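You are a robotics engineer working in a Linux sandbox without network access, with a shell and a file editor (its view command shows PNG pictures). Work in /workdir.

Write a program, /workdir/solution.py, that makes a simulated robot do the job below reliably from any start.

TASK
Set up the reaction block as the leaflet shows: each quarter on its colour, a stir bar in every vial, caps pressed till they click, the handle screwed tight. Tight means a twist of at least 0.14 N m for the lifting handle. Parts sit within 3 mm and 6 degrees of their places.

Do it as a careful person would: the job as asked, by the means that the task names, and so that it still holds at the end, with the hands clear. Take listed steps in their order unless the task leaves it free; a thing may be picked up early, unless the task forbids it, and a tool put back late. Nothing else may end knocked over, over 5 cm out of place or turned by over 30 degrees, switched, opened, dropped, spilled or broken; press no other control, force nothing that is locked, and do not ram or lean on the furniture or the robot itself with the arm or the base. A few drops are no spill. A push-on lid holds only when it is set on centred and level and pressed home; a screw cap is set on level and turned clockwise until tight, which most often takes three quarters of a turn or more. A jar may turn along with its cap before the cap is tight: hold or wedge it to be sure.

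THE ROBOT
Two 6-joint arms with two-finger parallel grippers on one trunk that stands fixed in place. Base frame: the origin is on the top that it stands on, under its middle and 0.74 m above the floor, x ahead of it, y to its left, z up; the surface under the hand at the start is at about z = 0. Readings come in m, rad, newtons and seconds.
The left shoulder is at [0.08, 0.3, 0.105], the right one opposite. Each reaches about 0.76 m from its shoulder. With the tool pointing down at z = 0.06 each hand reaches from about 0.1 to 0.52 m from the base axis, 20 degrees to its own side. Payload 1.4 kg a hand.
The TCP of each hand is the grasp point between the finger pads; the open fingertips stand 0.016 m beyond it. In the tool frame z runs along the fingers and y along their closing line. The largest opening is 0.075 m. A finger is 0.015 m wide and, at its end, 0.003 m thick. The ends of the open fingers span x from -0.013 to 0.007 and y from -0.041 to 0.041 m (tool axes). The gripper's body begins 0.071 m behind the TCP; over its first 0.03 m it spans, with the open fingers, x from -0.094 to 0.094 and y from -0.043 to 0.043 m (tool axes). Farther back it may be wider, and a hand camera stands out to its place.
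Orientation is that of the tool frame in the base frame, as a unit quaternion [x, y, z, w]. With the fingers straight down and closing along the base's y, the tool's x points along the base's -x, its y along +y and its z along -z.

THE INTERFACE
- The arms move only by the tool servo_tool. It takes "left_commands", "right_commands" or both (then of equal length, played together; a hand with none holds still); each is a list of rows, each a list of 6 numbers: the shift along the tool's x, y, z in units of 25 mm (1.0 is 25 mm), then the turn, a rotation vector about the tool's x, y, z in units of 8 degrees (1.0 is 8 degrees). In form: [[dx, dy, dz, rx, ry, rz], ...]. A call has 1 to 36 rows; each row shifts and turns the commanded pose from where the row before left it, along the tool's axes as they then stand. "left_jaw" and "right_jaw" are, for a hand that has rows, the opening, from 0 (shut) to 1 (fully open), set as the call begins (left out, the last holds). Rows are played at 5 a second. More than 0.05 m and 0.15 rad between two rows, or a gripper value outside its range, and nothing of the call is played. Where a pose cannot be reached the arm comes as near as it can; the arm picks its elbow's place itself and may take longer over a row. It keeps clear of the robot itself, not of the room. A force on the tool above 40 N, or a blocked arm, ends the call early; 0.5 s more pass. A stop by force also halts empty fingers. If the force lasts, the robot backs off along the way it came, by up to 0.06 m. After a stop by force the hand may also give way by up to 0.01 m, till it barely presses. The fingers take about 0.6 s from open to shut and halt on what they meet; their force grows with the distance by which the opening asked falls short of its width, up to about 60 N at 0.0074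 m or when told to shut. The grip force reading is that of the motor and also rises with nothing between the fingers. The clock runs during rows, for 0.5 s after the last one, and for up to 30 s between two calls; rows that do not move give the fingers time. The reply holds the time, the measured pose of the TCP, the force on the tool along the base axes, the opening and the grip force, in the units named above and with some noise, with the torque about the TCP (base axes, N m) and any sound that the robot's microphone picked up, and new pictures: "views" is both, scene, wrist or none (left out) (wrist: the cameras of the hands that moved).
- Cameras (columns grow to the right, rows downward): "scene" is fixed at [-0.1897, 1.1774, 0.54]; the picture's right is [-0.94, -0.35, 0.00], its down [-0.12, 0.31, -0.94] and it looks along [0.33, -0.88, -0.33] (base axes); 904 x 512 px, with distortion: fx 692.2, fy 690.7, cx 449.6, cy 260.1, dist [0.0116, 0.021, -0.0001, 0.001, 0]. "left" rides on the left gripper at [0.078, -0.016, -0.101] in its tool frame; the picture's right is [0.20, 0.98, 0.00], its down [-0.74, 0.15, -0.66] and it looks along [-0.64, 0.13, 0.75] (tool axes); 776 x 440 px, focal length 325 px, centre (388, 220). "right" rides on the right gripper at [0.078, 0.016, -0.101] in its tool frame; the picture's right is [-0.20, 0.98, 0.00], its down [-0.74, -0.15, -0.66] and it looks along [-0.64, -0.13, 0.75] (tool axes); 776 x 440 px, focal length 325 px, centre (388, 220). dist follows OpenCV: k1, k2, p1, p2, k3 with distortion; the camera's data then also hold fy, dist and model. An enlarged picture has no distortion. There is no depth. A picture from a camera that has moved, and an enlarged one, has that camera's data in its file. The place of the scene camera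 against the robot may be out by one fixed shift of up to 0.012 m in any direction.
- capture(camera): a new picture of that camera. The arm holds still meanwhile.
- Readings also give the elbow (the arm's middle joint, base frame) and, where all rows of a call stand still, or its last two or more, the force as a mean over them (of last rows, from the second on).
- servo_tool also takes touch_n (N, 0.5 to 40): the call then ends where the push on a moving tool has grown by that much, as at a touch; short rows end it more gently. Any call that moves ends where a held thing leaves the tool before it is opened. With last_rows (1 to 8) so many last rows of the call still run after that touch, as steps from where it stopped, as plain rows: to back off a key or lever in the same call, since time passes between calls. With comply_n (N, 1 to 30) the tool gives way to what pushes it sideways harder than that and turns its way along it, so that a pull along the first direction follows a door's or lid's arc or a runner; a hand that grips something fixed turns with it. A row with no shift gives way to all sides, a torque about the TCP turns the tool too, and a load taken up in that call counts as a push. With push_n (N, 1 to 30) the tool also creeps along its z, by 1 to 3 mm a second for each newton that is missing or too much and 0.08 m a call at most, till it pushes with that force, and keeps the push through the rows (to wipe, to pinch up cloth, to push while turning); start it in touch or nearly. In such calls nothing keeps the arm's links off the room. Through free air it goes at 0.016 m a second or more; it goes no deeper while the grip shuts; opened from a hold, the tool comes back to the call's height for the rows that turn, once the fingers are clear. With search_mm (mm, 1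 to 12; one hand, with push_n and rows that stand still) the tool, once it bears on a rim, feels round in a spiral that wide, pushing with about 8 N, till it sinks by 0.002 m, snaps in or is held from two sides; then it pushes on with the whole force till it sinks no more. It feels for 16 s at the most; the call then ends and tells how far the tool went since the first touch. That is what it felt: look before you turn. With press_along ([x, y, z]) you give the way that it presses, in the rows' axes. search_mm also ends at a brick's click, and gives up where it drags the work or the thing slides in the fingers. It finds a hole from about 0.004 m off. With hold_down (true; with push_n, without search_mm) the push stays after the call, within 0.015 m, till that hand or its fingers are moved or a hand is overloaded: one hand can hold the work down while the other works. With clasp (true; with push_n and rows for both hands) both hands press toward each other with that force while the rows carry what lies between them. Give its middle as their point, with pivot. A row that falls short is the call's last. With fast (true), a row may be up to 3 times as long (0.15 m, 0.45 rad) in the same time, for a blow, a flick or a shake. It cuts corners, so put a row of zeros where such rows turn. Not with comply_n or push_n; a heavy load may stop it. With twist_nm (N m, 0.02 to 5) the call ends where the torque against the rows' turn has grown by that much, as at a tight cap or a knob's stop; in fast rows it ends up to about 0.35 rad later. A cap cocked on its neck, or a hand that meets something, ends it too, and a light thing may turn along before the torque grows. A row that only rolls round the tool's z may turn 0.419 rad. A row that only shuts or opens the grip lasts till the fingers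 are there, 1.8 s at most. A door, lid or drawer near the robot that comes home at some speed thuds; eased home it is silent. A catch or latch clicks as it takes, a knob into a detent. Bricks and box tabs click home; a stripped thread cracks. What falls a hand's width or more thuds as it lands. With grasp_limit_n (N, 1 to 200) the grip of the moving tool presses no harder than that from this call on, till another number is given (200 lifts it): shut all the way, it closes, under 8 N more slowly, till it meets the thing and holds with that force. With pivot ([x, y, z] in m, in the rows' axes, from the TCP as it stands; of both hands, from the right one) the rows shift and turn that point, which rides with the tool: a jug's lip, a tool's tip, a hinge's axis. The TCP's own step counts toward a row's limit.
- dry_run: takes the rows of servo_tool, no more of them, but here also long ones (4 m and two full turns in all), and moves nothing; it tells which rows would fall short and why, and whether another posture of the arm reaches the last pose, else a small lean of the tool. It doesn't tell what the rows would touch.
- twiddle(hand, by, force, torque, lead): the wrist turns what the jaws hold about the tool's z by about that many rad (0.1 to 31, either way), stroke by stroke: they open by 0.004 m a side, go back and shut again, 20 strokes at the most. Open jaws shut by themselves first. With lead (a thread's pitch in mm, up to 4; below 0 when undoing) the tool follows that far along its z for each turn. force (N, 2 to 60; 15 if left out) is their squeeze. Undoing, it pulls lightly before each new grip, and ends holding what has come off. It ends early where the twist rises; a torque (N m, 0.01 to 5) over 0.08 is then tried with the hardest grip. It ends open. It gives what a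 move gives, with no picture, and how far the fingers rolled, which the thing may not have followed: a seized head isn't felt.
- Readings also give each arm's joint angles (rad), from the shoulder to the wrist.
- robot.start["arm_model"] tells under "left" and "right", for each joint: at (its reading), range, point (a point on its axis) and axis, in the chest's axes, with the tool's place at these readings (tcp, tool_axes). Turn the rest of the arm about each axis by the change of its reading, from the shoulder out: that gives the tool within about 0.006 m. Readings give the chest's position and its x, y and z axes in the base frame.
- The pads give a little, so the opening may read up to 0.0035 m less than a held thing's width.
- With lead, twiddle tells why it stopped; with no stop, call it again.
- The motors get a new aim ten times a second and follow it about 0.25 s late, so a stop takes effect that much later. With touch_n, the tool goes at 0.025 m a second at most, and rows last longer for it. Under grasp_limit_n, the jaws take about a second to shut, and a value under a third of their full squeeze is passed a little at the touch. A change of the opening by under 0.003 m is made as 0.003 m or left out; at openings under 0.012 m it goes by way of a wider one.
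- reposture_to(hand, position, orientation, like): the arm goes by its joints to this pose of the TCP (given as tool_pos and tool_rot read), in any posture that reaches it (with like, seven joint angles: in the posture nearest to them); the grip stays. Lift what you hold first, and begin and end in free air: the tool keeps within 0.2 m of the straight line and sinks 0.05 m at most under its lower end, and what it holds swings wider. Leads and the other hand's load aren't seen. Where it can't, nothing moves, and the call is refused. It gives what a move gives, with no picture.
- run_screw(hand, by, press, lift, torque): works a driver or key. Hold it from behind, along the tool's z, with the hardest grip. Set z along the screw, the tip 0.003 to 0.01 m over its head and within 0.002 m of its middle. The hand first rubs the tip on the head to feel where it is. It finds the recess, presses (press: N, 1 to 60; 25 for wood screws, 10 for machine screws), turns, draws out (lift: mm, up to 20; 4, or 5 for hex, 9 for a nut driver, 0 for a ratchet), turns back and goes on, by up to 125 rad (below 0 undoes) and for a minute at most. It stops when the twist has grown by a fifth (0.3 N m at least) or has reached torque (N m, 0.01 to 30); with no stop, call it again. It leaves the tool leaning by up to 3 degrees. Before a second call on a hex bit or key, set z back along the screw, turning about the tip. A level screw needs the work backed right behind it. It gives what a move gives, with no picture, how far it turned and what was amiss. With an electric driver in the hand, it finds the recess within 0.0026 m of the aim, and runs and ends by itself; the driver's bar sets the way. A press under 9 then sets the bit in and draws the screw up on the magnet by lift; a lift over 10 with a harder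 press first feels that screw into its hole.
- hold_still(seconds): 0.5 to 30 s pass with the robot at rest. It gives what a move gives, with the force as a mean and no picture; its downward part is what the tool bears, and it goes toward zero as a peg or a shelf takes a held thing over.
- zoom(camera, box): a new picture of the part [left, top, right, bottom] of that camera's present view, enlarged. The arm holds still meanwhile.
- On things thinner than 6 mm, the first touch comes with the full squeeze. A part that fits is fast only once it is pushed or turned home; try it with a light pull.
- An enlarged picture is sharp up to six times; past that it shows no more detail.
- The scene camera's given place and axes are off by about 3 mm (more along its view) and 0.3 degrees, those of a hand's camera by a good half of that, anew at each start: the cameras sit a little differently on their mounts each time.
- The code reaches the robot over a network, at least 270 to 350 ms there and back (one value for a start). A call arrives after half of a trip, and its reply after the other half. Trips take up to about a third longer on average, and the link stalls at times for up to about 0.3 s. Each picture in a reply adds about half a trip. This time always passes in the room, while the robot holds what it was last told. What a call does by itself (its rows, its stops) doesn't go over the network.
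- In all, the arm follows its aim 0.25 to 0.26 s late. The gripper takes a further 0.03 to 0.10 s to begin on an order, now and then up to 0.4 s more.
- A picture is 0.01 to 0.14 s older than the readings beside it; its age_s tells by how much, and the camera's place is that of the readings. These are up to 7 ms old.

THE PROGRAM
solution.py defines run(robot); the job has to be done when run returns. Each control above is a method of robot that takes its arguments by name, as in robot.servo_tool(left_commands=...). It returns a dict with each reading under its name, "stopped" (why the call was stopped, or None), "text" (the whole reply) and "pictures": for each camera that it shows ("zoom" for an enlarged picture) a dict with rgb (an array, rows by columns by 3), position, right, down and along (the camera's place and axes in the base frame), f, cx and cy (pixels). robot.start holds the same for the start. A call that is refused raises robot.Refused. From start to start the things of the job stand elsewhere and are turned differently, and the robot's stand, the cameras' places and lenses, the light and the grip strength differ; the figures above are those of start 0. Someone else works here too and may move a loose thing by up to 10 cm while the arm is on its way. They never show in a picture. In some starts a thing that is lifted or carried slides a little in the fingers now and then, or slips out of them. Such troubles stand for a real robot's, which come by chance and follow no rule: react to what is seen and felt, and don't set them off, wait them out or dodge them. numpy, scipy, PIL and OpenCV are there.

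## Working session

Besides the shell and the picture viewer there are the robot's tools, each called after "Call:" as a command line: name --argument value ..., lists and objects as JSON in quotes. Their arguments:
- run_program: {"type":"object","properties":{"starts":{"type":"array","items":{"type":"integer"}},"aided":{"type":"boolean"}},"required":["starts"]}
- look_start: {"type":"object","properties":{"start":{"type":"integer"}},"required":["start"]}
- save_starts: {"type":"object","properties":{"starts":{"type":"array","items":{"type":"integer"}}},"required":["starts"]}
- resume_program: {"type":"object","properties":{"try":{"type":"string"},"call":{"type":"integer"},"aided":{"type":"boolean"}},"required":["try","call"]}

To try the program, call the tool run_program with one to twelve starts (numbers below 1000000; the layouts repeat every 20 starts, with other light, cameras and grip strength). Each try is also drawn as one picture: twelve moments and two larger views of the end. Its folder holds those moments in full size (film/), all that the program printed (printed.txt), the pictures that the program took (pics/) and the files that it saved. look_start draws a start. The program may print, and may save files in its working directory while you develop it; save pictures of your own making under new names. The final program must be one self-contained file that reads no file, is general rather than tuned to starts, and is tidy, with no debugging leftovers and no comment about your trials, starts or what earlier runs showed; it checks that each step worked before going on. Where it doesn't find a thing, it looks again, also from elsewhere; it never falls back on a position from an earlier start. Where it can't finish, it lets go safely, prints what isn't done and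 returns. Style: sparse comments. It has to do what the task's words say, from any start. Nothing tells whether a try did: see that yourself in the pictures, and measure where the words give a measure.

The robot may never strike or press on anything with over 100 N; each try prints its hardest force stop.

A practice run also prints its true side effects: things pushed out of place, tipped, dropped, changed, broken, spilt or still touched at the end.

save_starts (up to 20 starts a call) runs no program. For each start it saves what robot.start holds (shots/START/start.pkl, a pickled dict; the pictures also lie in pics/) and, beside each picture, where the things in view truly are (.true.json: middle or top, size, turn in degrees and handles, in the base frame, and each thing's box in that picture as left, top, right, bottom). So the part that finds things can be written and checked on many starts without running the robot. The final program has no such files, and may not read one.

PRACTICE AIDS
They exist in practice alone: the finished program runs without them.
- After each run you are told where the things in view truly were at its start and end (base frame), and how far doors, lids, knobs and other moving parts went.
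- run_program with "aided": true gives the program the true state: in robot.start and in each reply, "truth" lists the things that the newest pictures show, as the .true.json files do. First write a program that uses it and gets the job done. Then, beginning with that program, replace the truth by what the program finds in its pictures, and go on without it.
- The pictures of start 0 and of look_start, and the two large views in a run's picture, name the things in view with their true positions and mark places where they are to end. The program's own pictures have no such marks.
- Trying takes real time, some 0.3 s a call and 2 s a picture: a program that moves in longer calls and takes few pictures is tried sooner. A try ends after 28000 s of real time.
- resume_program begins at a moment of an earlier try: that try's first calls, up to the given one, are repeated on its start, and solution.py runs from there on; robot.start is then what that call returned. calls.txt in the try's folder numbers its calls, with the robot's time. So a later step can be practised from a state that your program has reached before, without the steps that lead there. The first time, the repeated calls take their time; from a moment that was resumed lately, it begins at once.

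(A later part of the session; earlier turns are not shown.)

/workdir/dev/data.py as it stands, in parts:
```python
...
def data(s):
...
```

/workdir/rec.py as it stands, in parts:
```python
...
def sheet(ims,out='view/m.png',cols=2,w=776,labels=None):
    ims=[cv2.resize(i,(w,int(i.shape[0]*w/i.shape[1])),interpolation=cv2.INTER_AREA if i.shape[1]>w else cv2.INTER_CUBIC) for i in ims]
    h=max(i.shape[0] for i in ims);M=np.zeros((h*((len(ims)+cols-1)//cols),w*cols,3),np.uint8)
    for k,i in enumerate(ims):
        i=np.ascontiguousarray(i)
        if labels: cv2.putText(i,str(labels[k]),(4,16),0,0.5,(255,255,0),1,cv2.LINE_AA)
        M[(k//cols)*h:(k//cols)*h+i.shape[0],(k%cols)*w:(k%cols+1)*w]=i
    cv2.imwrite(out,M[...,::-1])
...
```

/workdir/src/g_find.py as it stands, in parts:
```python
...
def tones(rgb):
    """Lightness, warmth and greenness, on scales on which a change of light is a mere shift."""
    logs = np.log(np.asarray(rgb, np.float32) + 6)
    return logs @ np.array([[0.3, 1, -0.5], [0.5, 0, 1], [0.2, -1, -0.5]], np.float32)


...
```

```bash
cd /workdir && cat src/f_room.py src/g_find.py src/h_cell.py src/dbg.py
```

```text
def finger_points():
    points = []
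    for z in np.array([16, 13, 10, 6, 2, -3, -8, -14, -21, -29, -38, -47, -57, -71]) * 1e-3:
        back, thick = (np.interp(-z, -FINGER[:, 0], FINGER[:, k]) for k in (1, 2))
        points += [grid(np.linspace(back, FINGER_EDGE, 2 + int((FINGER_EDGE - back) / (0.006 - z / 7))), (0, thick), [z])]
    return np.vstack(points)


def barrel(r, centres, R=np.eye(3), n=8):
    return (np.array(centres)[:, None] + r * heading(np.arange(n) * 2 * np.pi / n) @ R.T).reshape(-1, 3)


FINGER_POINTS = finger_points()
BODY_POINTS = np.vstack([grid(np.linspace(-0.094, 0.009, 8), np.linspace(-0.043, 0.043, 7), [-0.071]),
                         grid(np.linspace(-0.094, 0.009, 4), (-0.043, 0.043), [-0.09]),
                         barrel(0.03, [[-0.044, 0, z] for z in (-0.115, -0.14, -0.165, -0.19)])])
CAMERA_POINTS = np.vstack([grid((0.064, 0.079, 0.094), (-0.031, -0.016, 0), (-0.087, -0.102, -0.118)), grid((0.025, 0.045), (-0.02, 0), (-0.095, -0.115))])
WRIST_POINTS = np.vstack([grid((0.013, 0.05, 0.1), (-0.03, 0.03), (0.03, 0.1)), barrel(0.035, [[0, -0.035, 0], [0, 0.035, 0]], about(0, np.pi / 2), 6)])
FORE_POINTS = barrel(0.032, [[x, 0, 0.06] for x in (0.06, 0.11, 0.16, 0.2)], about(1, np.pi / 2), 6)
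FAR = 0.03
HIGH_POSTURE = [-0.2, 1.45, 1.3, 0]


def hand_points(arm, gap):
    finger = FINGER_POINTS + EY * gap / 2
    return np.vstack([finger, finger * [1, -1, 1], BODY_POINTS, CAMERA_POINTS * [1, arm.side, 1]])


def skin(shape):
    P = np.vstack([e[0] for eye in heading(np.arange(3.0)) for e in shape.edges(eye)])
    return P[np.unique(np.round(P / 0.005), axis=0, return_index=True)[1]]


class Room:
    """Everything known to stand about, and the ways between."""

    def __init__(self):
        self.parts, self.ground = [], 0.105
        self.fixtures = [Part(Post(0.06, 0.08), pose()), Part(Post(0.045, 0.6), pose())]
        self.fixtures += [Part(Post(0.05, 0.15), pose([0.06, y, 0])) for y in (-0.3, 0.3)]

    def obstacles(self, skip=()):
        return [p for p in self.parts + self.fixtures if p not in skip and not p.holder]

    def distance(self, P, skip=(), floor=None):
        """How far each set of points (..., n, 3) keeps from everything, counted up to FAR."""
        sets = P.reshape((-1,) + P.shape[-2:])
        low, high = sets.min(1), sets.max(1)
        out = np.minimum(low[:, 2] - (self.ground if floor is None else floor), FAR)
        for part in self.obstacles(skip):
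            middle, reach = put(part.T, part.shape.middle), part.shape.bound + FAR
            rows = np.flatnonzero((norm(np.clip(middle, low, high) - middle) < reach) & (out > -0.004))
            if len(rows):
                D = sets[rows] - middle
                i, j = np.nonzero(np.einsum("ijk,ijk->ij", D, D) < reach ** 2)
                np.minimum.at(out, rows[i], part.shape.distance(D[i, j] @ part.T[:3, :3] + part.shape.middle))
        return out.reshape(P.shape[:-2])

    def clearance(self, arm, q, gap, load=None, skip=(), floor=None):
        upper, fore, wrist, tool = links(arm.base, q)
        hand = hand_points(arm, gap) if load is None else np.vstack([hand_points(arm, gap), load])
        hand = put(tool, hand)
        own = put(inv(upper), hand[..., ::3, :])
        own = tube(own, 0, 0.04, 0, UPPER).min(-1)
        return np.minimum(own, self.distance(np.concatenate([hand, put(wrist, WRIST_POINTS), put(fore, FORE_POINTS)], -2), skip, floor))

    def route(self, arm, goal, gap):
        """A path to the goal: straight in joint space or, if need be, with the shoulder raised on the way."""
        start, best = arm.angles, (-np.inf, None)
        load = put(arm.held.grip, skin(arm.held.shape)) if arm.held else None
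        raised = [[q - [q[0] * swing, lift, 0, 0, 0, 0] for swing, lift in ((0, 0), (0, 0.12), (0, 0.25), (0, 0.45), (0.3, 0.25))]
                  + [np.r_[0.7 * q[0], HIGH_POSTURE, q[5]]] for q in (start, goal)]
        ways = [[raised[0][i], raised[1][j]] for i, j in sorted(itertools.product(range(6), repeat=2), key=sum)]
        for way in ways + [[raised[0][i], raised[0][5], raised[1][5], raised[1][i]] for i in (1, 2, 4)]:
            corners = [start, *way, goal]
            if arm.leeway(np.array(corners)).min() < min(arm.leeway(start), arm.leeway(goal), 0):
                continue
            path = np.vstack([np.linspace(a, b, 2 + int(abs(b - a).max() / 0.03)) for a, b in zip(corners, corners[1:])])
            clear = self.clearance(arm, path, gap, load)
            run = np.r_[0, np.cumsum(norm(np.diff(forward(arm.base, path)[:, :3, 3], axis=0)))]
            wanted = np.minimum(0.02, np.minimum(min(clear[0], 0.006) + 0.15 * run, min(clear[-1], 0.006) + 0.15 * (run[-1] - run)))
            best = max(best, ((clear - wanted).min(), path), key=lambda b: b[0])
            if best[0] > -0.0015:
                break
        return best[1] if best[0] > -0.008 else None


def outlines(view, paint):
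    mask = np.uint8((likeness(view.smooth, paint) > 0.5) & view.free)
    return [c[:, 0].astype(float) for c in cv2.findContours(mask, cv2.RETR_EXTERNAL, cv2.CHAIN_APPROX_NONE)[0] if len(c) >= 16]


def find_dots(view):
    """The holder's pose from three or four of its colour dots, with their places in its frame and in the picture."""
    options = []
    for paint, angle in QUADRANT.items():
        options.append([None])
        for outline in outlines(view, paint):
            P = np.float32(view.at_height(outline, FLOOR)[:, :2])
            centre, r = cv2.minEnclosingCircle(P)
            if 0.009 < r < 0.02 and cv2.contourArea(P) > 0.45 * np.pi * r * r:
                options[-1].append((0.036 * np.exp(1j * (angle + np.pi / 4)), complex(*centre)))
    best = (0.009, None)
    for dots in itertools.product(*options):
        if sum(d is not None for d in dots) >= 3:
            own, seen = np.array([d for d in dots if d]).T
            spin, centre = np.polyfit(own, seen, 1)
            error = abs(own * spin + centre - seen).max() + 0.003 * (4 - len(own))
            if error < best[0] and 0.72 < abs(spin) < 1.35:
                own, seen = (np.c_[z.real, z.imag, [FLOOR] * len(z)] for z in (own, seen))
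                best = error, (pose([centre.real, centre.imag, 0], about(2, np.angle(spin))), own, view.pixel(seen))
    return best[1]


def measure_camera(view, stirrer):
    """Places the view's camera against the holder, however far it was off. Tells whether that worked."""
    found = find_dots(view)
    if found is None:
        return False
    P, start = put(stirrer.T, found[1]), view.cam

    def misfit(x):
        view.place(nudged(start, x))
        return np.r_[(view.pixel(P) - found[2]).ravel() / (0.004 * view.f), x / np.repeat([0.02, 0.07], 3)]

    view.place(nudged(start, least_squares(misfit, np.zeros(6), x_scale=0.01).x))
    view.nudge(np.zeros(6))
    for reach in (0.004, 0.0015):
        adjust([view], [stirrer], reach=reach, loose=(0.02, 0.1))
    return stirrer.match > 0.55 and stirrer.points > 80


def tones(rgb):
    """Lightness, warmth and greenness, on scales on which a change of light is a mere shift."""
    logs = np.log(np.asarray(rgb, np.float32) + 6)
    return logs @ np.array([[0.3, 1, -0.5], [0.5, 0, 1], [0.2, -1, -0.5]], np.float32)


def paint_map(view, paint):
    if paint in HUES:
        return likeness(view.smooth, paint)
    light, warmth, green = np.moveaxis(tones(view.smooth), -1, 0)
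    tint = abs(warmth) + abs(green)
    usual = np.median(light[view.free])
    if paint == "black":
        return ramp(light - usual, -0.45, -0.85) * ramp(tint, 0.45, 0.3)
    pale = light - 1.2 * tint
    k = int(view.f * (0.06 if paint == "label" else 0.17)) | 1
    return ramp(cv2.morphologyEx(pale, cv2.MORPH_TOPHAT, np.ones((k, k), np.uint8)), 0.1, 0.4) * ramp(tint, 0.3, 0.18)


def floor_map(view, stirrer):
    bodies = [grid((-0.125, 0.081), (-0.08, 0.08), (0, 0.045)), barrel(0.07, [EZ * 0.05, EZ * RIM])]
    return view.free & ~view.cover(put(stirrer.T, P) for P in bodies)


def shown(view, floor, P):
    """Which of the points are near, in the picture, and not behind the stirrer."""
    uv = view.pixel(P)
    return np.flatnonzero((norm(P - view.eye) < 0.5) & view.inside(uv, -20) & (view.pick(floor, uv) | ~view.open_at(uv)))


def paint_scores(shape, poses, sights, quick=False):
    inner, outer = shape.stencil()
    inner, sums = inner[::max(1, len(inner) // 4)] if quick else inner, np.zeros((4, len(poses)))
    for view, floor, like in sights:
        i = shown(view, floor, poses[:, :3, 3])
        weight = (0.25 / norm(poses[i, :3, 3] - view.eye)) ** 2
        uv = view.pixel(put(poses[i], inner))
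        ok = view.open_at(uv)
        sums[:2, i] += weight * [(view.pick(like, uv) * ok).mean(1), ok.mean(1)]
        if not quick:
            uv, low = (view.pixel(put(poses[i], outer - EZ * z)) for z in (0, shape.drop))
            ok = view.open_at(uv) & view.open_at(low)
            sums[2:, i] += weight * [(np.minimum(view.pick(like, uv), view.pick(like, low)) * ok).mean(1), ok.mean(1)]
    return (sums[0] / (sums[1] + 0.15) - (0 if quick else (sums[2] + 0.1) / (sums[3] + 0.2)))


ACROSS = heading(np.array([-55, -28, 0, 28, 55]) * DEG) * 0.0132
VIAL_STENCIL = np.vstack([ACROSS + EZ * z for z in (0.044, 0.0345, 0.0535, 0.02)] + [grid([0], (-0.0175, 0.0175), (0.012, 0.022, 0.032, 0.044, 0.056))])


def vial_measure(samples):
    label, below, above, body, left, right = np.moveaxis(samples.reshape(-1, 6, 5, 3), 1, 0)
    glass = (below + body) / 2
    band = np.sort(np.minimum(label - below, label - above + 0.03)[..., 0], 1)[:, 1:3].mean(1)
    beside = np.median((label[:, ::4].mean(1)[:, None] - np.stack([left, right], 1)[:, :, 3])[..., 0], 1)
    green = np.minimum(np.median(glass - left, 1), np.median(glass - right, 1))[:, 2]
    cool = np.median(label - glass, 1)[:, 1]
    tint = np.median(abs(label[..., 1] - 0.03) + abs(label[..., 2]), 1) + np.median(abs(glass[..., 1] + 0.03), 1)
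    rough = np.median(abs(below - body)[..., 0], 1)
    return np.stack([band, beside, green, cool, tint, rough], 1)


def vial_scores(poses, sights, quick=False):
    sums = np.zeros((2, len(poses)))
    for view, floor, tone in sights:
        i = shown(view, floor, poses[:, :3, 3])
        way = unit(view.eye - poses[i, :3, 3])
        axis = poses[i, :3, 2]
        side = np.cross(axis, way)
        R = np.stack([np.cross(unit(side), axis), unit(side), axis], -1)
        uv = view.pixel(put(pose(poses[i, :3, 3], R), VIAL_STENCIL[[2, 7]] if quick else VIAL_STENCIL))
        ok = view.open_at(uv).all(1)
        weight = ((0.25 / norm(poses[i, :3, 3] - view.eye)) ** 2 * ramp(norm(side), 0.2, 0.55))[ok]
        samples = view.pick(tone, uv[ok])
        value = np.clip(samples[:, 0, 0] - samples[:, 1, 0], -0.1, 0.2) * 5 if quick else vial_value(vial_measure(samples))
        sums[:, i[ok]] += weight * [value, np.ones(len(value))]
    return sums[0] / (sums[1] + 0.6)


def vial_value(f):
    band, beside, green, cool, tint, rough = f.T
    return (3 * np.clip(band, -0.1, 0.15) + 12 * np.clip(green, -0.02, 0.03) + 3 * np.clip(cool, -0.04, 0.06)
            - 2 * np.clip(tint - 0.2, 0, 0.25) - np.clip(rough - 0.08, 0, 0.2) * 2)


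def find_leaflet(views, stirrer):
    """The longest straight border between the table and something paler behind the stirrer."""
    P = grid(np.arange(0.08, 0.4, 0.003) + stirrer.T[0, 3], np.arange(-0.62, 0.62, 0.006), [0])
    sums = np.zeros((2, len(P)), np.float32)
    for view in views:
        floor = floor_map(view, stirrer)
        near, far = view.pixel(P - EX * 0.007), view.pixel(P + [0.004, 0, 0.006])
        ok = view.open_at(near) & view.open_at(far) & view.pick(floor, near) & (norm(P - view.eye) < 0.5)
        step = tones(view.pick(view.smooth, far[ok])) - tones(view.pick(view.smooth, near[ok]))
        sums[:, ok] += [ramp(step[:, 1], -0.04, -0.12) * ramp(step[:, 0], -0.15, 0), np.ones(len(step))]
    rows = len(np.unique(P[:, 0]))
    border, best = (sums[0] / (sums[1] + 0.3)).reshape(rows, -1), (0.25, None)
    for slope in np.arange(-0.2, 0.21, 0.015):
        kernel = np.zeros((41, 71), np.float32)
        kernel[np.round(20 - 2 * slope * np.arange(-35, 36)).astype(int), np.arange(71)] = 1 / 71
        score = cv2.filter2D(border, -1, kernel, borderType=cv2.BORDER_CONSTANT).ravel()
        if score.max() > best[0]:
            best = score.max(), Part(Leaflet(), pose(P[score.argmax()], about(2, slope)))
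    return best[1]


def peaks(poses, scores, shape, least, most):
    middles, out = put(poses, shape.middle[None])[:, 0], []
    while len(out) < most and len(scores) and scores.max() > least:
        k = scores.argmax()
        out.append((scores[k], poses[k]))
        scores = np.where(norm(middles - middles[k]) < max(shape.outer, 0.016), -9, scores)
    return out


def guesses(shape, views, stirrer, places):
    """Likely poses of such a part, best first, with its middle over one of the places."""
    spins = lambda step, span=360: pose(R=about(2, np.arange(0, span, step) * DEG))
    if isinstance(shape, Vial):
        sights = [(v, floor_map(v, stirrer), tones(v.smooth)) for v in views]
        lying = spins(15) @ pose([-0.031, 0, 0.013], about(1, np.pi / 2))
        poses = np.concatenate([pose(places), (pose(places[::2])[:, None] @ lying).reshape(-1, 4, 4)])
        poses = poses[vial_scores(poses, sights, True) > np.where(poses[:, 2, 2] > 0.5, 0.05, 0.3)]
        return peaks(poses, vial_scores(poses, sights), shape, 0.1, 10)
    sights = [(v, floor_map(v, stirrer), paint_map(v, shape.paint)) for v in views]
    poses = pose(places + EZ * (0.012 if isinstance(shape, Bar) else 0))
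    poses = poses[paint_scores(shape, poses, sights, True) > 0.2]
    if not shape.symmetric:
        poses = (poses[:, None] @ (spins(20, 180) if isinstance(shape, Bar) else spins(12))).reshape(-1, 4, 4)
    return peaks(poses, paint_scores(shape, poses, sights), shape, 0.15, shape.count + 3)


class Trouble(Exception):
    pass


# Places from which each hand looks over the table: radius, azimuth, height, tilt, roll.
SURVEY = [(0.3, -3, 0.19, 12, 0), (0.3, -45, 0.2, 14, 0), (0.17, -42, 0.18, 7, 0), (0.2, 0, 0.175, 4, 90), (0.16, 0, 0.175, 5, 0),
          (0.2, 25, 0.175, 4, -90), (0.3, 35, 0.19, 12, 0), (0.17, 50, 0.18, 7, 0)]
PARK = (0.2, 40, 0.21, 18, 0)
SIGHT = np.array([-0.42, 0.1, 0.9])


def stance(arm, r, azimuth, z, tilt, roll):
    p = arm.base + r * heading(np.array(arm.side * azimuth * DEG)) + z * EZ
    return inverse(arm.base, aimed(arm.base, p, tilt * DEG, arm.side * roll * DEG))


class Cell(Room):
    """The robot in its room: moving, looking, and learning its own errors."""

    def __init__(self, robot):
        super().__init__()
        self.robot, self.stirrer, self.views = robot, None, []
        self.arms = [Arm(self, "left"), Arm(self, "right")]

    def call(self, name, **arguments):
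        reply = getattr(self.robot, name)(**arguments)
        if "left_tool_pos" in reply:
            for arm in self.arms:
                arm.read(reply)
        return reply

    def travel(self, arm, goal, jaw=None, **options):
        for other in self.arms:
            if other is not arm and abs(other.angles - stance(other, *PARK))[0] > 0.3 and self.stirrer:
                self.move(other, stance(other, *PARK))
        self.move(arm, goal, jaw, **options)

    def move(self, arm, goal, jaw=None, **options):
        path = self.route(arm, goal, max(arm.gap, jaw or 0))
        if path is None:
            raise Trouble("no clear way")
        arm.follow(path, jaw=jaw, **options)
        if norm(arm.tool[:3, 3] - forward(arm.base, goal)[:3, 3]) > 0.02:
            raise Trouble("the arm fell short")

    def look(self, arm, points=None):
        """A picture from the hand, enlarged round the points if they are given."""
        if points is not None:
            f, cx, cy = arm.optics
            Q = put(inv(arm.tool @ arm.lens), points)
            uv, size = Q[:, :2] / np.maximum(Q[:, 2:], 0.01) * f + [cx, cy], 2 * np.array([cx, cy])
            low, high = np.clip(uv.min(0), 0, size), np.clip(uv.max(0), 0, size)
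            span = size * max(((high - low) / size).max(), 0.2)
            if span[0] < 0.9 * size[0]:
                corner = np.clip((low + high - span) / 2, 0, size - span)
                box = [int(x) for x in np.r_[corner, corner + span]]
                return View(self.call("zoom", camera=arm.name, box=box)["pictures"]["zoom"], arm)
        return View(self.call("capture", camera=arm.name)["pictures"][arm.name], arm)

    def viewpoints(self, arm, target, distances, margin, floor=None):
        """Joint angles at which the hand's camera has the target well in sight, and the camera's places."""
        ways = grid(np.arange(0, 56, 5) * DEG, np.array([-80, -40, 0, 40, 80]) * DEG, np.array([-18, 0, 18]) * DEG, distances)
        tools = aimed(arm.base, target, *ways.T[:3])
        sight = arm.mount[:3, 3] + ways[:, 3:] * SIGHT * [1, arm.side, 1]
        tools = shifted(tools, -np.einsum("nij,nj->ni", tools[:, :3, :3], sight))
        q, eyes = inverse(arm.base, tools), (tools @ arm.mount)[:, :3, 3]
        keep = (arm.leeway(q) > 0.02) & (unit(eyes - target)[:, 2] > 0.42)
        keep[keep] = self.clearance(arm, q[keep], OPEN, floor=floor) >= margin
        return q[keep], eyes[keep]

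    def survey(self):
        self.views = []
        for arm in self.arms:
            for place in SURVEY:
                self.travel(arm, stance(arm, *place), OPEN)
                self.views.append(self.look(arm))

    def find_stirrer(self):
        found = [(view.arm, dots[0]) for view in self.views for dots in [find_dots(view)] if dots]
        if not found:
            raise Trouble("the stirrer was not found")
        spots = np.array([T[:3, 3] for _, T in found])
        T = found[norm(spots[:, None] - spots).sum(1).argmin()][1]
        self.stirrer = Part(Stirrer(), T, doubts(1e-7, 1e-7))
        self.parts.append(self.stirrer)

    def learn_arms(self):
        stirrer, sightings = self.stirrer, []
        for arm in self.arms:
            tried, count = [], 0
            while count < 5 and len(tried) < 10:
                middle = put(stirrer.T, EZ * FLOOR)
                q, eyes = self.viewpoints(arm, middle, (0.22, 0.26, 0.3), 0.025, 0.1 if count else 0.135)
                if not len(q):
                    break
                novelty = norm((q[:, None] - np.reshape(tried, (-1, 6))) * [1, 2, 2, 1, 1, 0.5]).min(1, initial=9)
                steep = unit(eyes - middle)[:, 2]
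                tried.append(q[(novelty + steep if count else np.minimum(novelty, 0.5) + steep - abs(q[:, 4:]).sum(1)).argmax()])
                if self.route(arm, tried[-1], OPEN) is None:
                    continue
                self.travel(arm, tried[-1])
                view = self.look(arm, middle + barrel(0.075, [0 * EZ]) if count else None)
                good = measure_camera(view, stirrer)
                log('cal', arm.name, good, stirrer.match, stirrer.points, tried[-1])
                if good:
                    sightings.append(sighting(view, stirrer))
                    count += 1
                    if count in (1, 3, 5):
                        log(calibrate(self.arms, stirrer, sightings))
            if count < 3:
                raise Trouble("the holder could not be measured")
        for view in self.views:
            view.update()


import pickle, os, time, traceback
class Recorder:
    def __init__(s, robot):
        globals()['REC']=s; s.clock=0; s.r=robot; s.start=robot.start; s.Refused=robot.Refused; s.n=0; s.f=open('rec.pkl','wb'); s.keep('start',{},robot.start)
    def keep(s,name,k,r):
        pics={}
        for c,p in (r.get('pictures') or {}).items():
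            pics[c]={a:b for a,b in p.items() if a!='rgb'}
            pics[c]['png']=cv2.imencode('.webp',p['rgb'][...,::-1],[cv2.IMWRITE_WEBP_QUALITY,101])[1] if False else cv2.imencode('.png',p['rgb'][...,::-1],[cv2.IMWRITE_PNG_COMPRESSION,1])[1]
        pickle.dump((s.n,name,k,{a:b for a,b in r.items() if a!='pictures'},pics),s.f); s.f.flush()
    def __getattr__(s,name):
        def f(**k):
            s.n+=1
            try: r=getattr(s.r,name)(**k)
            except s.Refused as e:
                s.keep(name,k,{'refused':str(e)}); raise
            s.clock=r.get('clock',s.clock); s.keep(name,k,r); return r
        return f
def log(*a):
    with np.printoptions(precision=3,suppress=True,linewidth=200), open('log.txt','a') as f: print('[%d %.0f cpu%.0f]'%(REC.n,REC.clock,time.process_time()),*[round(float(x),4) if isinstance(x,(float,np.floating)) else x for x in a],file=f)
```

```bash
cd /workdir && cat dev/data.py dev/find1.py dev/vial1.py dev/crops.py dev/mosaic.py dev/x_survey.py devlib.py rec.py; cat layouts.txt | head -60
```

```text
import sys;sys.path.insert(0,'/workdir')
from devlib import *
import os
def rundir(s): return sorted(glob.glob(f'/workdir/runs/0[01][089]_start{s}'))[-1]
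def prepare(s):
    d=rundir(s);V,T=views(d,cal=False);arms=[V[2].arm,V[18].arm]
    p=Part(Stirrer(),pickle.load(open(d+'/cal.pkl','rb'))[1],doubts(1e-7,1e-7));S=[]
    for n,v in V.items():
        if n>32 and not(s==15 and n<39) and measure_camera(v,p): S.append(sighting(v,p))
    r=calibrate(arms,p,S);r=calibrate(arms,p,S);print(s,r,[a.params[18:21]*1e3 for a in arms],np.degrees(arms[0].params[21:]))
    pickle.dump(([a.params for a in arms],p.T),open(d+'/cal2.pkl','wb'))
def data(s):
    d=rundir(s);R=load(d)
    class Fake: start=start_of(R)
    c=Cell(Fake);P,T=pickle.load(open(d+'/cal2.pkl','rb'));truth={}
    for a,p in zip(c.arms,P): a.params=p
    c.stirrer=Part(Stirrer(),T,doubts(1e-7,1e-7));c.parts=[c.stirrer]
    for n,name,k,r,pics in R:
        if 'left_tool_pos' in r:
            for a in c.arms: a.read(r)
        for t in r.get('truth',[]): truth[t['name'],tuple(np.round(t['centre'],2)) if 'stirrer' not in t['name'] else 0]=t
        if name=='capture' and n<=32:
            h=k['camera'];v=View(dict(pics[h],rgb=rgb(pics[h])),c.arms[h=='right']);v.n=n;c.views.append(v)
    truth=list(truth.values());t=[t for t in truth if 'stirrer' in t['name']][0];m=np.array(t['centre'])+0.022*heading(np.radians(t['yaw']+90));m[2]=0
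    G=T@inv(pose(m,about(2,np.radians(t['yaw']+90))))
    for t in truth: t['p']=put(G,np.array(t['centre']))
    return c,truth,G
if __name__=='__main__':
    for s in range(20): prepare(s)
from data import *
import time
KINDS=[('ring',Ring()),*[(c+' q',Quarter(c)) for c in QUADRANT],('handle',Handle()),('probe',Probe()),('cap',Cap()),('bar',Bar()),('glass',Vial())]
want=sys.argv[1].split(',')
for s in (map(int,sys.argv[2:]) if sys.argv[2:] else range(20)):
    c,truth,G=data(s)
    t0=time.time();lf=find_leaflet(c.views,c.stirrer)
    out='%2d '%s
    if 'leaf' in want: out+='leaf %s %.1f t%.1f '%((put(inv(G),lf.T[:3,3])[:2]*1e3).round(),np.degrees(yaw_of(inv(G)@lf.T)),time.time()-t0)
    c.parts.append(lf)
    places=grid(np.arange(.1,.64,.004),np.arange(-.58,.66,.004),[.004]);places=places[c.distance(places[:,None]+EZ*.01,floor=-1)>.005]
    for nm,sh in KINDS:
        if not any(w in nm for w in want): continue
        t0=time.time();g=guesses(sh,c.views,c.stirrer,places);T=[t for t in truth if nm in t['name'] and 'board' not in t['name']]
        out+='|%s '%nm[:3];hit=set()
        for sc,P in g[:sh.count+1+(nm=='glass')*2]:
            m=put(P,sh.middle)+(P[:3,0]*-.0 );d=[radius(m-t['p']) for t in T]+[9];k=int(np.argmin(d))
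            ok=d[k]<.022 and k not in hit
            if ok: hit.add(k)
            out+=('%.0f '%(100*sc) if ok else '(%.0f) '%(100*sc))
        if len(hit)<len(T): out+='MISS '
        if len(T)<sh.count: out+='?%d '%(sh.count-len(T))
    print(out,flush=True)
from data import *
KINDS=[('ring',Ring()),*[(c+' q',Quarter(c)) for c in QUADRANT],('handle',Handle()),('cap',Cap())]
out={}
for s in map(int,sys.argv[1:]):
    c,truth,G=data(s);c.parts.append(find_leaflet(c.views,c.stirrer))
    places=grid(np.arange(.1,.64,.004),np.arange(-.58,.66,.004),[.004]);places=places[c.distance(places[:,None]+EZ*.01,floor=-1)>.005]
    found=[]
    for nm,sh in KINDS:
        for sc,T in guesses(sh,c.views,c.stirrer,places)[:sh.count]:
            p=Part(sh,T,doubts(.003,sh.lean,sh.spin));vs=sorted([v for v in c.views if v.open_at(v.pixel(put(T,sh.middle)))],key=lambda v:norm(v.eye-T[:3,3]))[:4]
            for v in vs: v.update()
            adjust(vs,[p],loose=(.0012,.25*DEG));found.append((nm,p.T,p.match))
            for v in vs: v.update()
    pickle.dump((c.parts[1].T,found),open(rundir(s)+'/found.pkl','wb'))
    print(s,' '.join('%s %.2f z%.0f t%.0f'%(n[:3],m,T[2,3]*1e3,np.degrees(tilt_of(T))) for n,T,m in found))
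from data import *
ims=[];lab=[]
for s in range(20):
    c,truth,G=data(s)
    for t in truth:
        if sys.argv[1] in t['name']:
            vs=[v for v in c.views if all(v.open_at(v.pixel(t['p']+d*.025)) for d in (EX,-EX,EY,-EY,EZ))]
            vs.sort(key=lambda v:norm(v.eye-t['p']))
            for v in vs[:2]:
                u=v.pixel(t['p']);k=v.f/put(v.back,t['p'])[2]*.05
                ims.append(cv2.warpAffine(v.smooth,np.array([[60/k,0,60-u[0]*60/k],[0,60/k,60-u[1]*60/k]]),(120,120),flags=cv2.INTER_CUBIC));lab.append('%d.%d'%(s,v.n))
            for _ in range(2-len(vs)): ims.append(np.zeros((120,120,3),np.uint8));lab.append(str(s))
sheet(ims,cols=16,w=120,labels=lab)
from data import *
def mosaic(c,z=0.,step=.002):
    X,Y=np.meshgrid(np.arange(.68,.05,-step),np.arange(.66,-.62,-step),indexing='ij');P=np.stack([X,Y,0*X+z],-1).reshape(-1,3)
    best=np.full(len(P),9.);out=np.zeros((len(P),3))
    for v in c.views:
        uv=v.pixel(P);d=radius(P-v.eye);ok=v.open_at(uv)&(d<best)&(put(v.back,P)[:,2]>.02)
        out[ok]=v.sample(uv[ok]);best[ok]=d[ok]
    return out.reshape(*X.shape,3).astype(np.uint8)
if __name__=='__main__':
    S=[int(a) for a in sys.argv[1:]];sheet([mosaic(data(s)[0]) for s in S],cols=3,w=640,labels=S)
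def run(robot):
    robot=Recorder(robot);c=Cell(robot)
    try:
        c.survey();c.find_stirrer();log(c.stirrer.T[:3,3]);c.learn_arms()
        pickle.dump(([a.params for a in c.arms],c.stirrer.T),open('cal.pkl','wb'))
        for a in c.arms: log(a.sag*1e3,a.friction*1e3,np.degrees(a.params[:6]))
    except Exception: log(traceback.format_exc());print('FAILED')
import sys,pickle,glob
for f in sorted(glob.glob('/workdir/src/[a-z]_*.py')): exec(compile(open(f).read(),f,'exec'))
from rec import load,rgb,sheet
np.set_printoptions(precision=2,suppress=True,linewidth=200)
def camera_pose(picture):
    axes = np.array([picture["right"], picture["down"], picture["along"]]).T
    return pose(picture["position"], Rotation.from_matrix(axes).as_matrix())
def log(*a): print(*a)
def start_of(R):
    st=dict(R[0][3]);st['pictures']={c:dict(p,rgb=rgb(p)) for c,p in R[0][4].items()};return st
def views(d,only=None,cal=True):
    import os
    R=load(d);st=start_of(R);A={h:Model(h,st) for h in ('left','right')};V={};truth={}
    if cal and os.path.exists(d+'/cal.pkl'):
        for a,p in zip(A.values(),pickle.load(open(d+'/cal.pkl','rb'))[0]): a.params=p
    for n,name,k,r,pics in R[1:]:
        if 'left_tool_pos' in r:
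            for a in A.values(): a.read(r)
        for t in r.get('truth',[]): truth[t['name'],tuple(t['centre'])]=t
        for c,p in pics.items():
            h=k.get('camera') if c=='zoom' else c
            if h in A and (only is None or n in only): v=View(dict(p,rgb=rgb(p)),A[h]); v.n=n; v.zoom=c=='zoom'; V[n]=v
    return V,list(truth.values())

def overlay(v,k=1):
    im=cv2.resize(v.smooth,None,fx=k,fy=k,interpolation=cv2.INTER_CUBIC)
    for t in v.traces:
        ok=t.agreement()
        for uv,o in zip(t.uv,ok):
            cv2.circle(im,tuple(np.round(((uv+.5)*k-.5)*16).astype(int)),16,(0,255,0) if o>.5 else (255,0,255),-1,cv2.LINE_AA,4)
    return im
def edgemap(items,us,ws,curve,ks):
    M=np.zeros((len(ws),len(us)));U,W=np.meshgrid(us,ws)
    for v,T in items:
        g=cv2.GaussianBlur(v.smooth.astype(np.float32),(0,0),.6)
        for a in ks:
            P=curve(U,W,a).reshape(-1,3);uv=v.pixel(put(T,P))
            t=unit(v.pixel(put(T,curve(U,W,a+1e-4).reshape(-1,3)))-uv);nr=t[:,::-1]*[1,-1]
            s=lambda u: cv2.remap(g,u.astype(np.float32).reshape(*U.shape,2),None,cv2.INTER_LINEAR)
            e=np.linalg.norm(s(uv+.7*nr)-s(uv-.7*nr),axis=-1)-np.linalg.norm(s(uv+.7*t)-s(uv-.7*t),axis=-1)
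            M+=np.clip(e,-12,12)*v.open_at(uv).reshape(U.shape)
    return M
def showmap(M,rs,zs,k,thr=.35):
    im=cv2.applyColorMap(np.clip((M-np.percentile(M,20))/(M.max()-np.percentile(M,20))*255,0,255).astype(np.uint8),cv2.COLORMAP_INFERNO)[::-1,:,::-1]
    im=cv2.resize(im,None,fx=k,fy=k,interpolation=cv2.INTER_CUBIC)
    from scipy.ndimage import maximum_filter
    for i,j in zip(*np.nonzero((M==maximum_filter(M,7))&(M>thr*M.max()))):
        cv2.putText(im,'%.1f,%.1f'%(rs[j]*1e3,zs[i]*1e3),(min(j*k+5,im.shape[1]-70),(len(zs)-1-i)*k),0,.4,(0,255,255),1,cv2.LINE_AA)
    return im
def rz(items,r,z,centre=(0,0),n=24,a0=0,span=2*np.pi,step=.0002,k=3):
    rs=np.arange(*r,step);zs=np.arange(*z,step)
    return showmap(edgemap(items,rs,zs,lambda R,Z,a:np.stack([R*np.cos(a)+centre[0],R*np.sin(a)+centre[1],Z],-1),a0+(np.arange(n)+.5)*span/n),rs,zs,k)
def side(ims,out='view/m.png'):
    h=max(i.shape[0] for i in ims);cv2.imwrite(out,np.hstack([np.pad(i,((0,h-i.shape[0]),(0,4),(0,0)),constant_values=80) for i in ims])[...,::-1])
import pickle, cv2, numpy as np
def load(d):
    out=[]
    with open(d+'/rec.pkl','rb') as f:
        while True:
            try: out.append(pickle.load(f))
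            except (EOFError,pickle.UnpicklingError): break
    return out
def rgb(p): return cv2.imdecode(p['png'],1)[...,::-1].copy()
def sheet(ims,out='view/m.png',cols=2,w=776,labels=None):
    ims=[cv2.resize(i,(w,int(i.shape[0]*w/i.shape[1])),interpolation=cv2.INTER_AREA if i.shape[1]>w else cv2.INTER_CUBIC) for i in ims]
    h=max(i.shape[0] for i in ims);M=np.zeros((h*((len(ims)+cols-1)//cols),w*cols,3),np.uint8)
    for k,i in enumerate(ims):
        i=np.ascontiguousarray(i)
        if labels: cv2.putText(i,str(labels[k]),(4,16),0,0.5,(255,255,0),1,cv2.LINE_AA)
        M[(k//cols)*h:(k//cols)*h+i.shape[0],(k%cols)*w:(k%cols+1)*w]=i
    cv2.imwrite(out,M[...,::-1])
if __name__=='__main__':
    import sys
    R=load(sys.argv[1]);ims=[];lab=[]
    for a in sys.argv[4:]:
        for n in (range(int(a.split('-')[0]),int(a.split('-')[1])+1) if '-' in a else [int(a)]):
            for c,p in R[n][4].items(): ims.append(rgb(p));lab.append('%d %s'%(n,c))
    sheet(ims,cols=int(sys.argv[2]),w=int(sys.argv[3]),labels=lab)
=== start 0 scene cam [-0.1897  1.1774  0.54  ] [0.3939, 0.2954, 0.1137] [0.3959, -0.2954, 0.1202]
  block board            [0.27, 0.28, 0.018] yaw -90.0 tilt 0 [0.3, 0.26, 0.036] 
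  blue quarter block     [0.243, 0.304, 0.023] yaw -95.0 tilt 0 [0.059, 0.059, 0.034] 
  glass vial             [0.199, -0.431, 0.031] yaw -9.0 tilt 0 [0.027, 0.026, 0.062] 
  glass vial             [0.232, -0.351, 0.037] yaw -89.0 tilt 0 [0.027, 0.026, 0.062] 
  glass vial             [0.291, -0.43, 0.031] yaw 143.0 tilt 0 [0.027, 0.026, 0.062] 
  glass vial             [0.391, -0.124, 0.037] yaw -117.0 tilt 0 [0.027, 0.026, 0.062] 
  green quarter block    [0.19, 0.19, 0.023] yaw -90.0 tilt 0 [0.059, 0.059, 0.034] 
  insulating ring        [0.378, 0.38, 0.019] yaw 174.0 tilt 4 [0.15, 0.15, 0.028] 
  lifting handle         [0.265, 0.23, 0.043] yaw -90.0 tilt 0 [0.028, 0.028, 0.074] 
  red quarter block      [0.366, 0.207, 0.023] yaw -11.0 tilt 0 [0.059, 0.059, 0.034] 
  round stirrer          [0.219, 0.023, 0.059] yaw -89.0 tilt 0 [0.16, 0.205, 0.118] 
  temperature probe      [0.264, 0.159, 0.056] yaw -90.0 tilt 2 [0.013, 0.013, 0.1] 
  vial board             [0.27, -0.24, 0.007] yaw -90.0 tilt 0 [0.3, 0.26, 0.014] 
  vial cap               [0.135, -0.245, 0.011] yaw -152.0 tilt 17 [0.034, 0.034, 0.012] 
  vial cap               [0.224, -0.166, 0.012] yaw 123.0 tilt 0 [0.034, 0.034, 0.012] 
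  yellow quarter block   [0.186, 0.416, 0.023] yaw -96.0 tilt 0 [0.059, 0.059, 0.034] 
=== start 1 scene cam [-0.4345  1.0895  0.6679] [0.3949, 0.2957, 0.1132] [0.3978, -0.2947, 0.1196]
  blue quarter block     [0.251, 0.374, 0.023] yaw 15.0 tilt 0 [0.059, 0.059, 0.034] 
  glass vial             [0.199, -0.128, 0.013] yaw -86.0 tilt 90 [0.027, 0.026, 0.062] 
  glass vial             [0.245, -0.225, 0.037] yaw 119.0 tilt 0 [0.027, 0.026, 0.062] 
  glass vial             [0.489, -0.195, 0.037] yaw 44.0 tilt 0 [0.027, 0.026, 0.062] 
  green quarter block    [0.225, 0.25, 0.021] yaw -170.0 tilt 7 [0.059, 0.059, 0.034] 
  insulating ring        [0.418, 0.448, 0.02] yaw -90.0 tilt 0 [0.15, 0.15, 0.028] 
  lifting handle         [0.383, 0.304, 0.043] yaw 45.0 tilt 0 [0.028, 0.028, 0.074] 
  red quarter block      [0.46, 0.307, 0.023] yaw 116.0 tilt 0 [0.059, 0.059, 0.034] 
  round stirrer          [0.326, 0.12, 0.059] yaw -90.0 tilt 0 [0.16, 0.205, 0.118] 
  short stir bar         [0.285, -0.105, 0.018] yaw -90.0 tilt 0 [0.018, 0.007, 0.007] 
  short stir bar         [0.285, -0.035, 0.018] yaw -90.0 tilt 0 [0.018, 0.007, 0.007] 
  temperature probe      [0.364, 0.26, 0.056] yaw -90.0 tilt 1 [0.013, 0.013, 0.1] 
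  vial cap               [0.29, -0.293, 0.011] yaw -73.0 tilt 20 [0.034, 0.034, 0.012] 
  vial cap               [0.354, -0.303, 0.009] yaw -133.0 tilt 12 [0.034, 0.034, 0.012] 
  vial cap               [0.421, -0.245, 0.012] yaw 130.0 tilt 0 [0.034, 0.034, 0.012] 
  yellow quarter block   [0.252, 0.521, 0.023] yaw 159.0 tilt 0 [0.059, 0.059, 0.034] 
=== start 2 scene cam [-0.0655  0.0385  1.0801] [0.3985, 0.2952, 0.1036] [0.3971, -0.2953, 0.1189]
  blue quarter block     [0.285, 0.385, 0.023] yaw -90.0 tilt 0  
  glass vial             [0.365, -0.329, 0.031] yaw 0.0 tilt 0  
  glass vial             [0.397, -0.249, 0.037] yaw 140.0 tilt 0  
  glass vial             [0.479, -0.324, 0.031] yaw 72.0 tilt 0  
  glass vial             [0.496, -0.034, 0.037] yaw 28.0 tilt 0  
  green quarter block    [0.29, 0.29, 0.023] yaw -90.0 tilt 0  
  insulating ring        [0.472, 0.501, 0.019] yaw 93.0 tilt 4  
  red quarter block      [0.44, 0.31, 0.023] yaw -59.0 tilt 0  
  round stirrer          [0.316, 0.126, 0.059] yaw -95.0 tilt 0  
  short stir bar         [0.285, -0.245, 0.018] yaw -90.0 tilt 0  
  short stir bar         [0.285, -0.175, 0.018] yaw -90.0 tilt 0  
  short stir bar         [0.285, -0.105, 0.018] yaw -90.0 tilt 0  
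  short stir bar         [0.285, -0.035, 0.018] yaw -90.0 tilt 0  
  temperature probe      [0.364, 0.259, 0.056] yaw -90.0 tilt 2  
  vial cap               [0.357, -0.002, 0.012] yaw -107.0 tilt 0  
  yellow quarter block   [0.247, 0.504, 0.023] yaw 71.0 tilt 0  
=== start 3 scene cam [-0.4361 -0.5971  0.4753] [0.3974, 0.2953, 0.1123] [0.3962, -0.2952, 0.1191]
  blue quarter block     [0.235, 0.335, 0.023] yaw -90.0 tilt 0  
  glass vial             [0.144, -0.072, 0.013] yaw 95.0 tilt 90  
  glass vial             [0.281, -0.324, 0.037] yaw 167.0 tilt 0  
  glass vial             [0.307, -0.138, 0.037] yaw 18.0 tilt 0  
  glass vial             [0.429, -0.375, 0.013] yaw 1.0 tilt 90  
  green quarter block    [0.24, 0.24, 0.023] yaw -90.0 tilt 0  
  insulating ring        [0.38, 0.422, 0.02] yaw -23.0 tilt 0  
  red quarter block      [0.4, 0.25, 0.023] yaw -90.0 tilt 0  
```

View /workdir/start0/pics/000_scene.png

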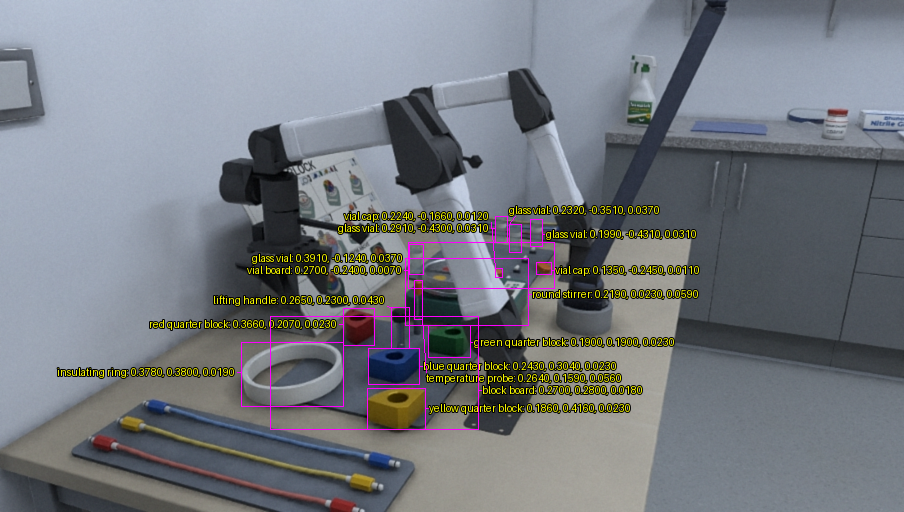

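```bash
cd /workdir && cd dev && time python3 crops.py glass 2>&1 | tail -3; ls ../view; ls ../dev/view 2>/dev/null
```

```text
m.png
m1.png
m2.png
scenes0.png
scenes12.png
scenes16.png
scenes4.png
scenes8.png
real	0m9.021s
user	0m7.576s
sys	0m0.765s
```

```bash
cd /workdir && time python3 dev/crops.py glass 2>&1 | tail -3; ls -la view/m.png
```

```text
-rw-r--r-- 1 agent agent 2855798 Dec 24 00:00 view/m.png
real	0m7.839s
user	0m7.297s
sys	0m0.489s
```

View /workdir/view/m.png

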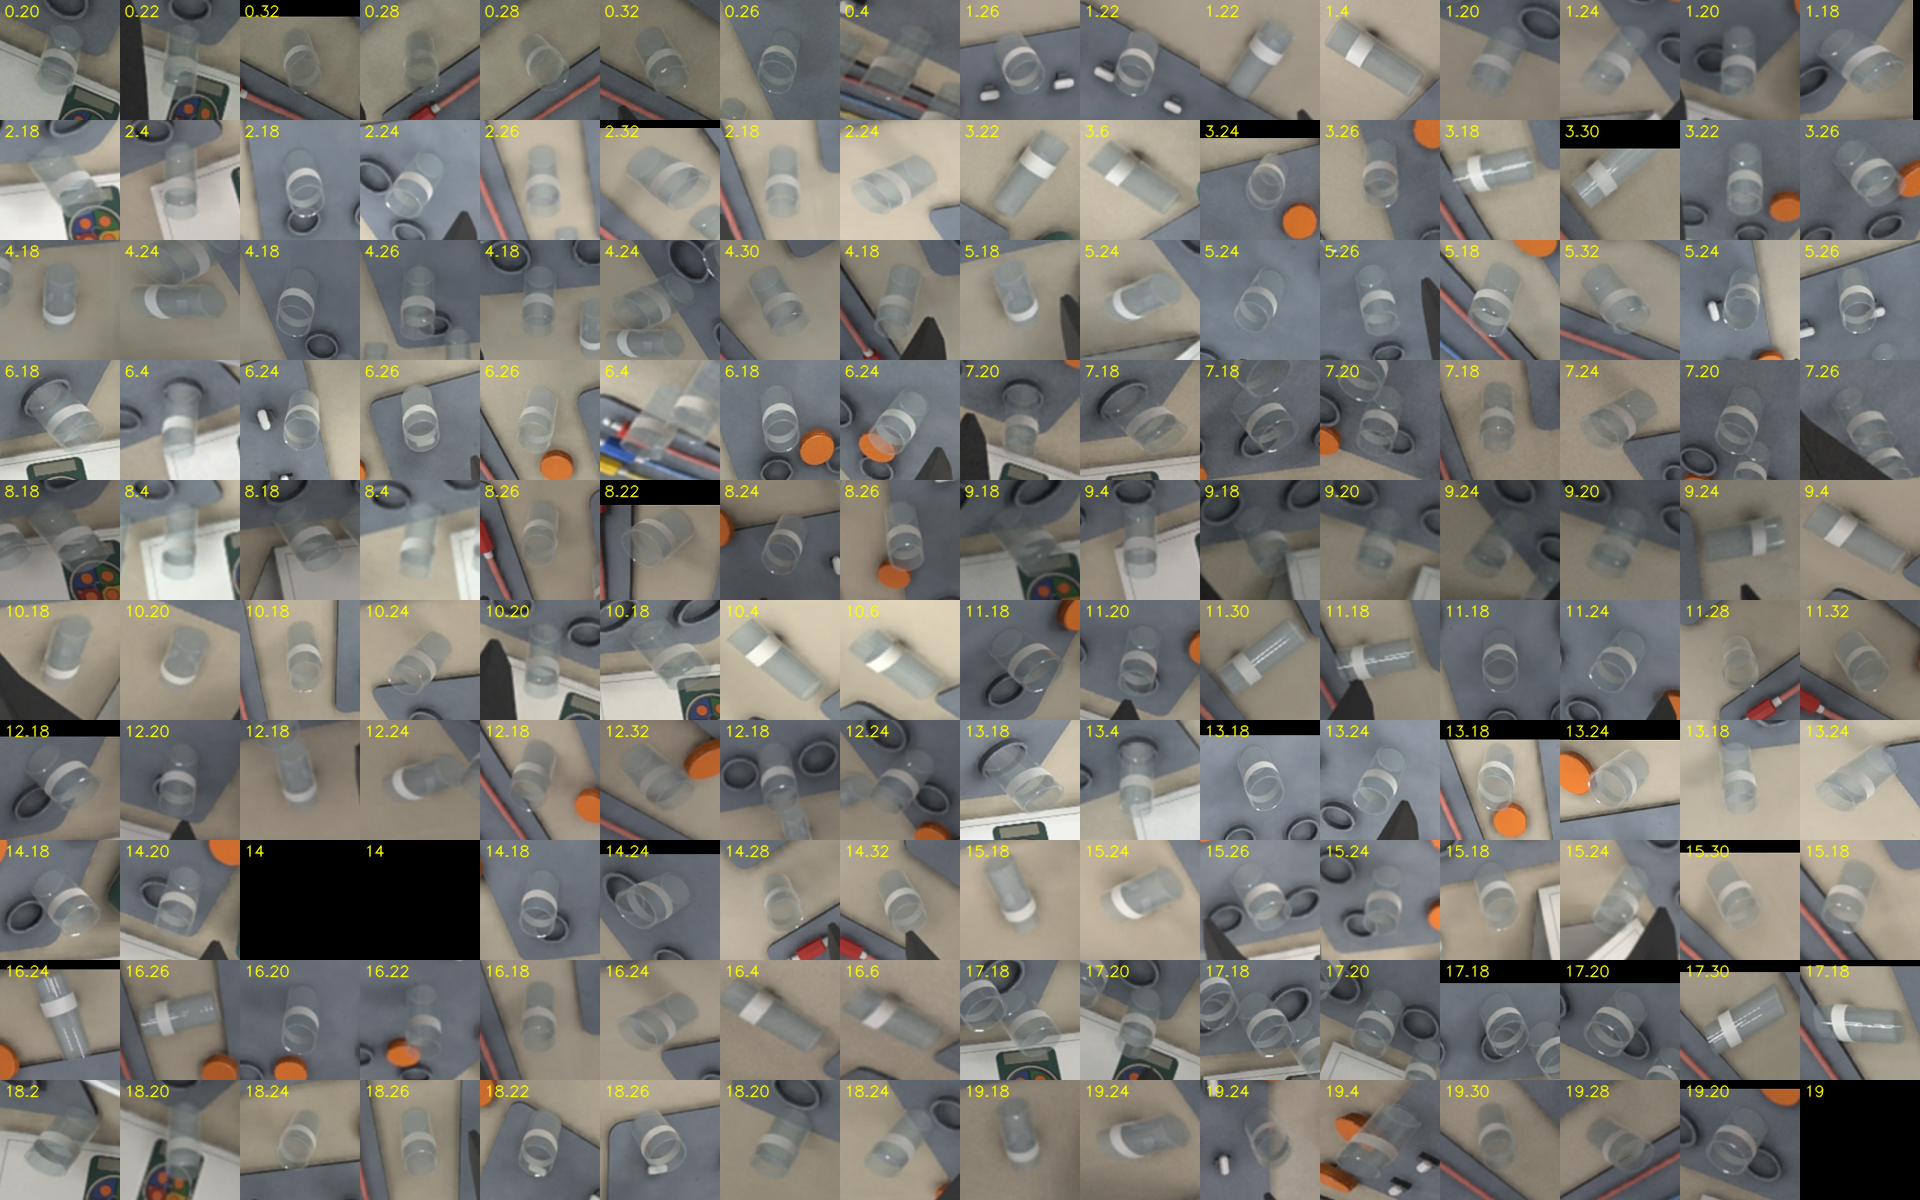

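```bash
cd /workdir && cat > dev/green.py <<'E'
from data import *
ims=[];lab=[]
for s,n in [(9,18),(9,20),(0,26),(8,18),(15,18),(19,24)]:
    c,truth,G=data(s);v=[v for v in c.views if v.n==n][0]
    t=tones(cv2.GaussianBlur(v.smooth.astype(np.float32),(0,0),1.5))
    g=t[...,2];g=g-np.median(g[v.free])
    ims+=[v.smooth,np.repeat(np.clip(128+g*1500,0,255).astype(np.uint8)[...,None],3,2)];lab+=[s,n]
sheet(ims,cols=4,w=480,labels=lab)
E
python3 dev/green.py
```

```text
(no output)
```

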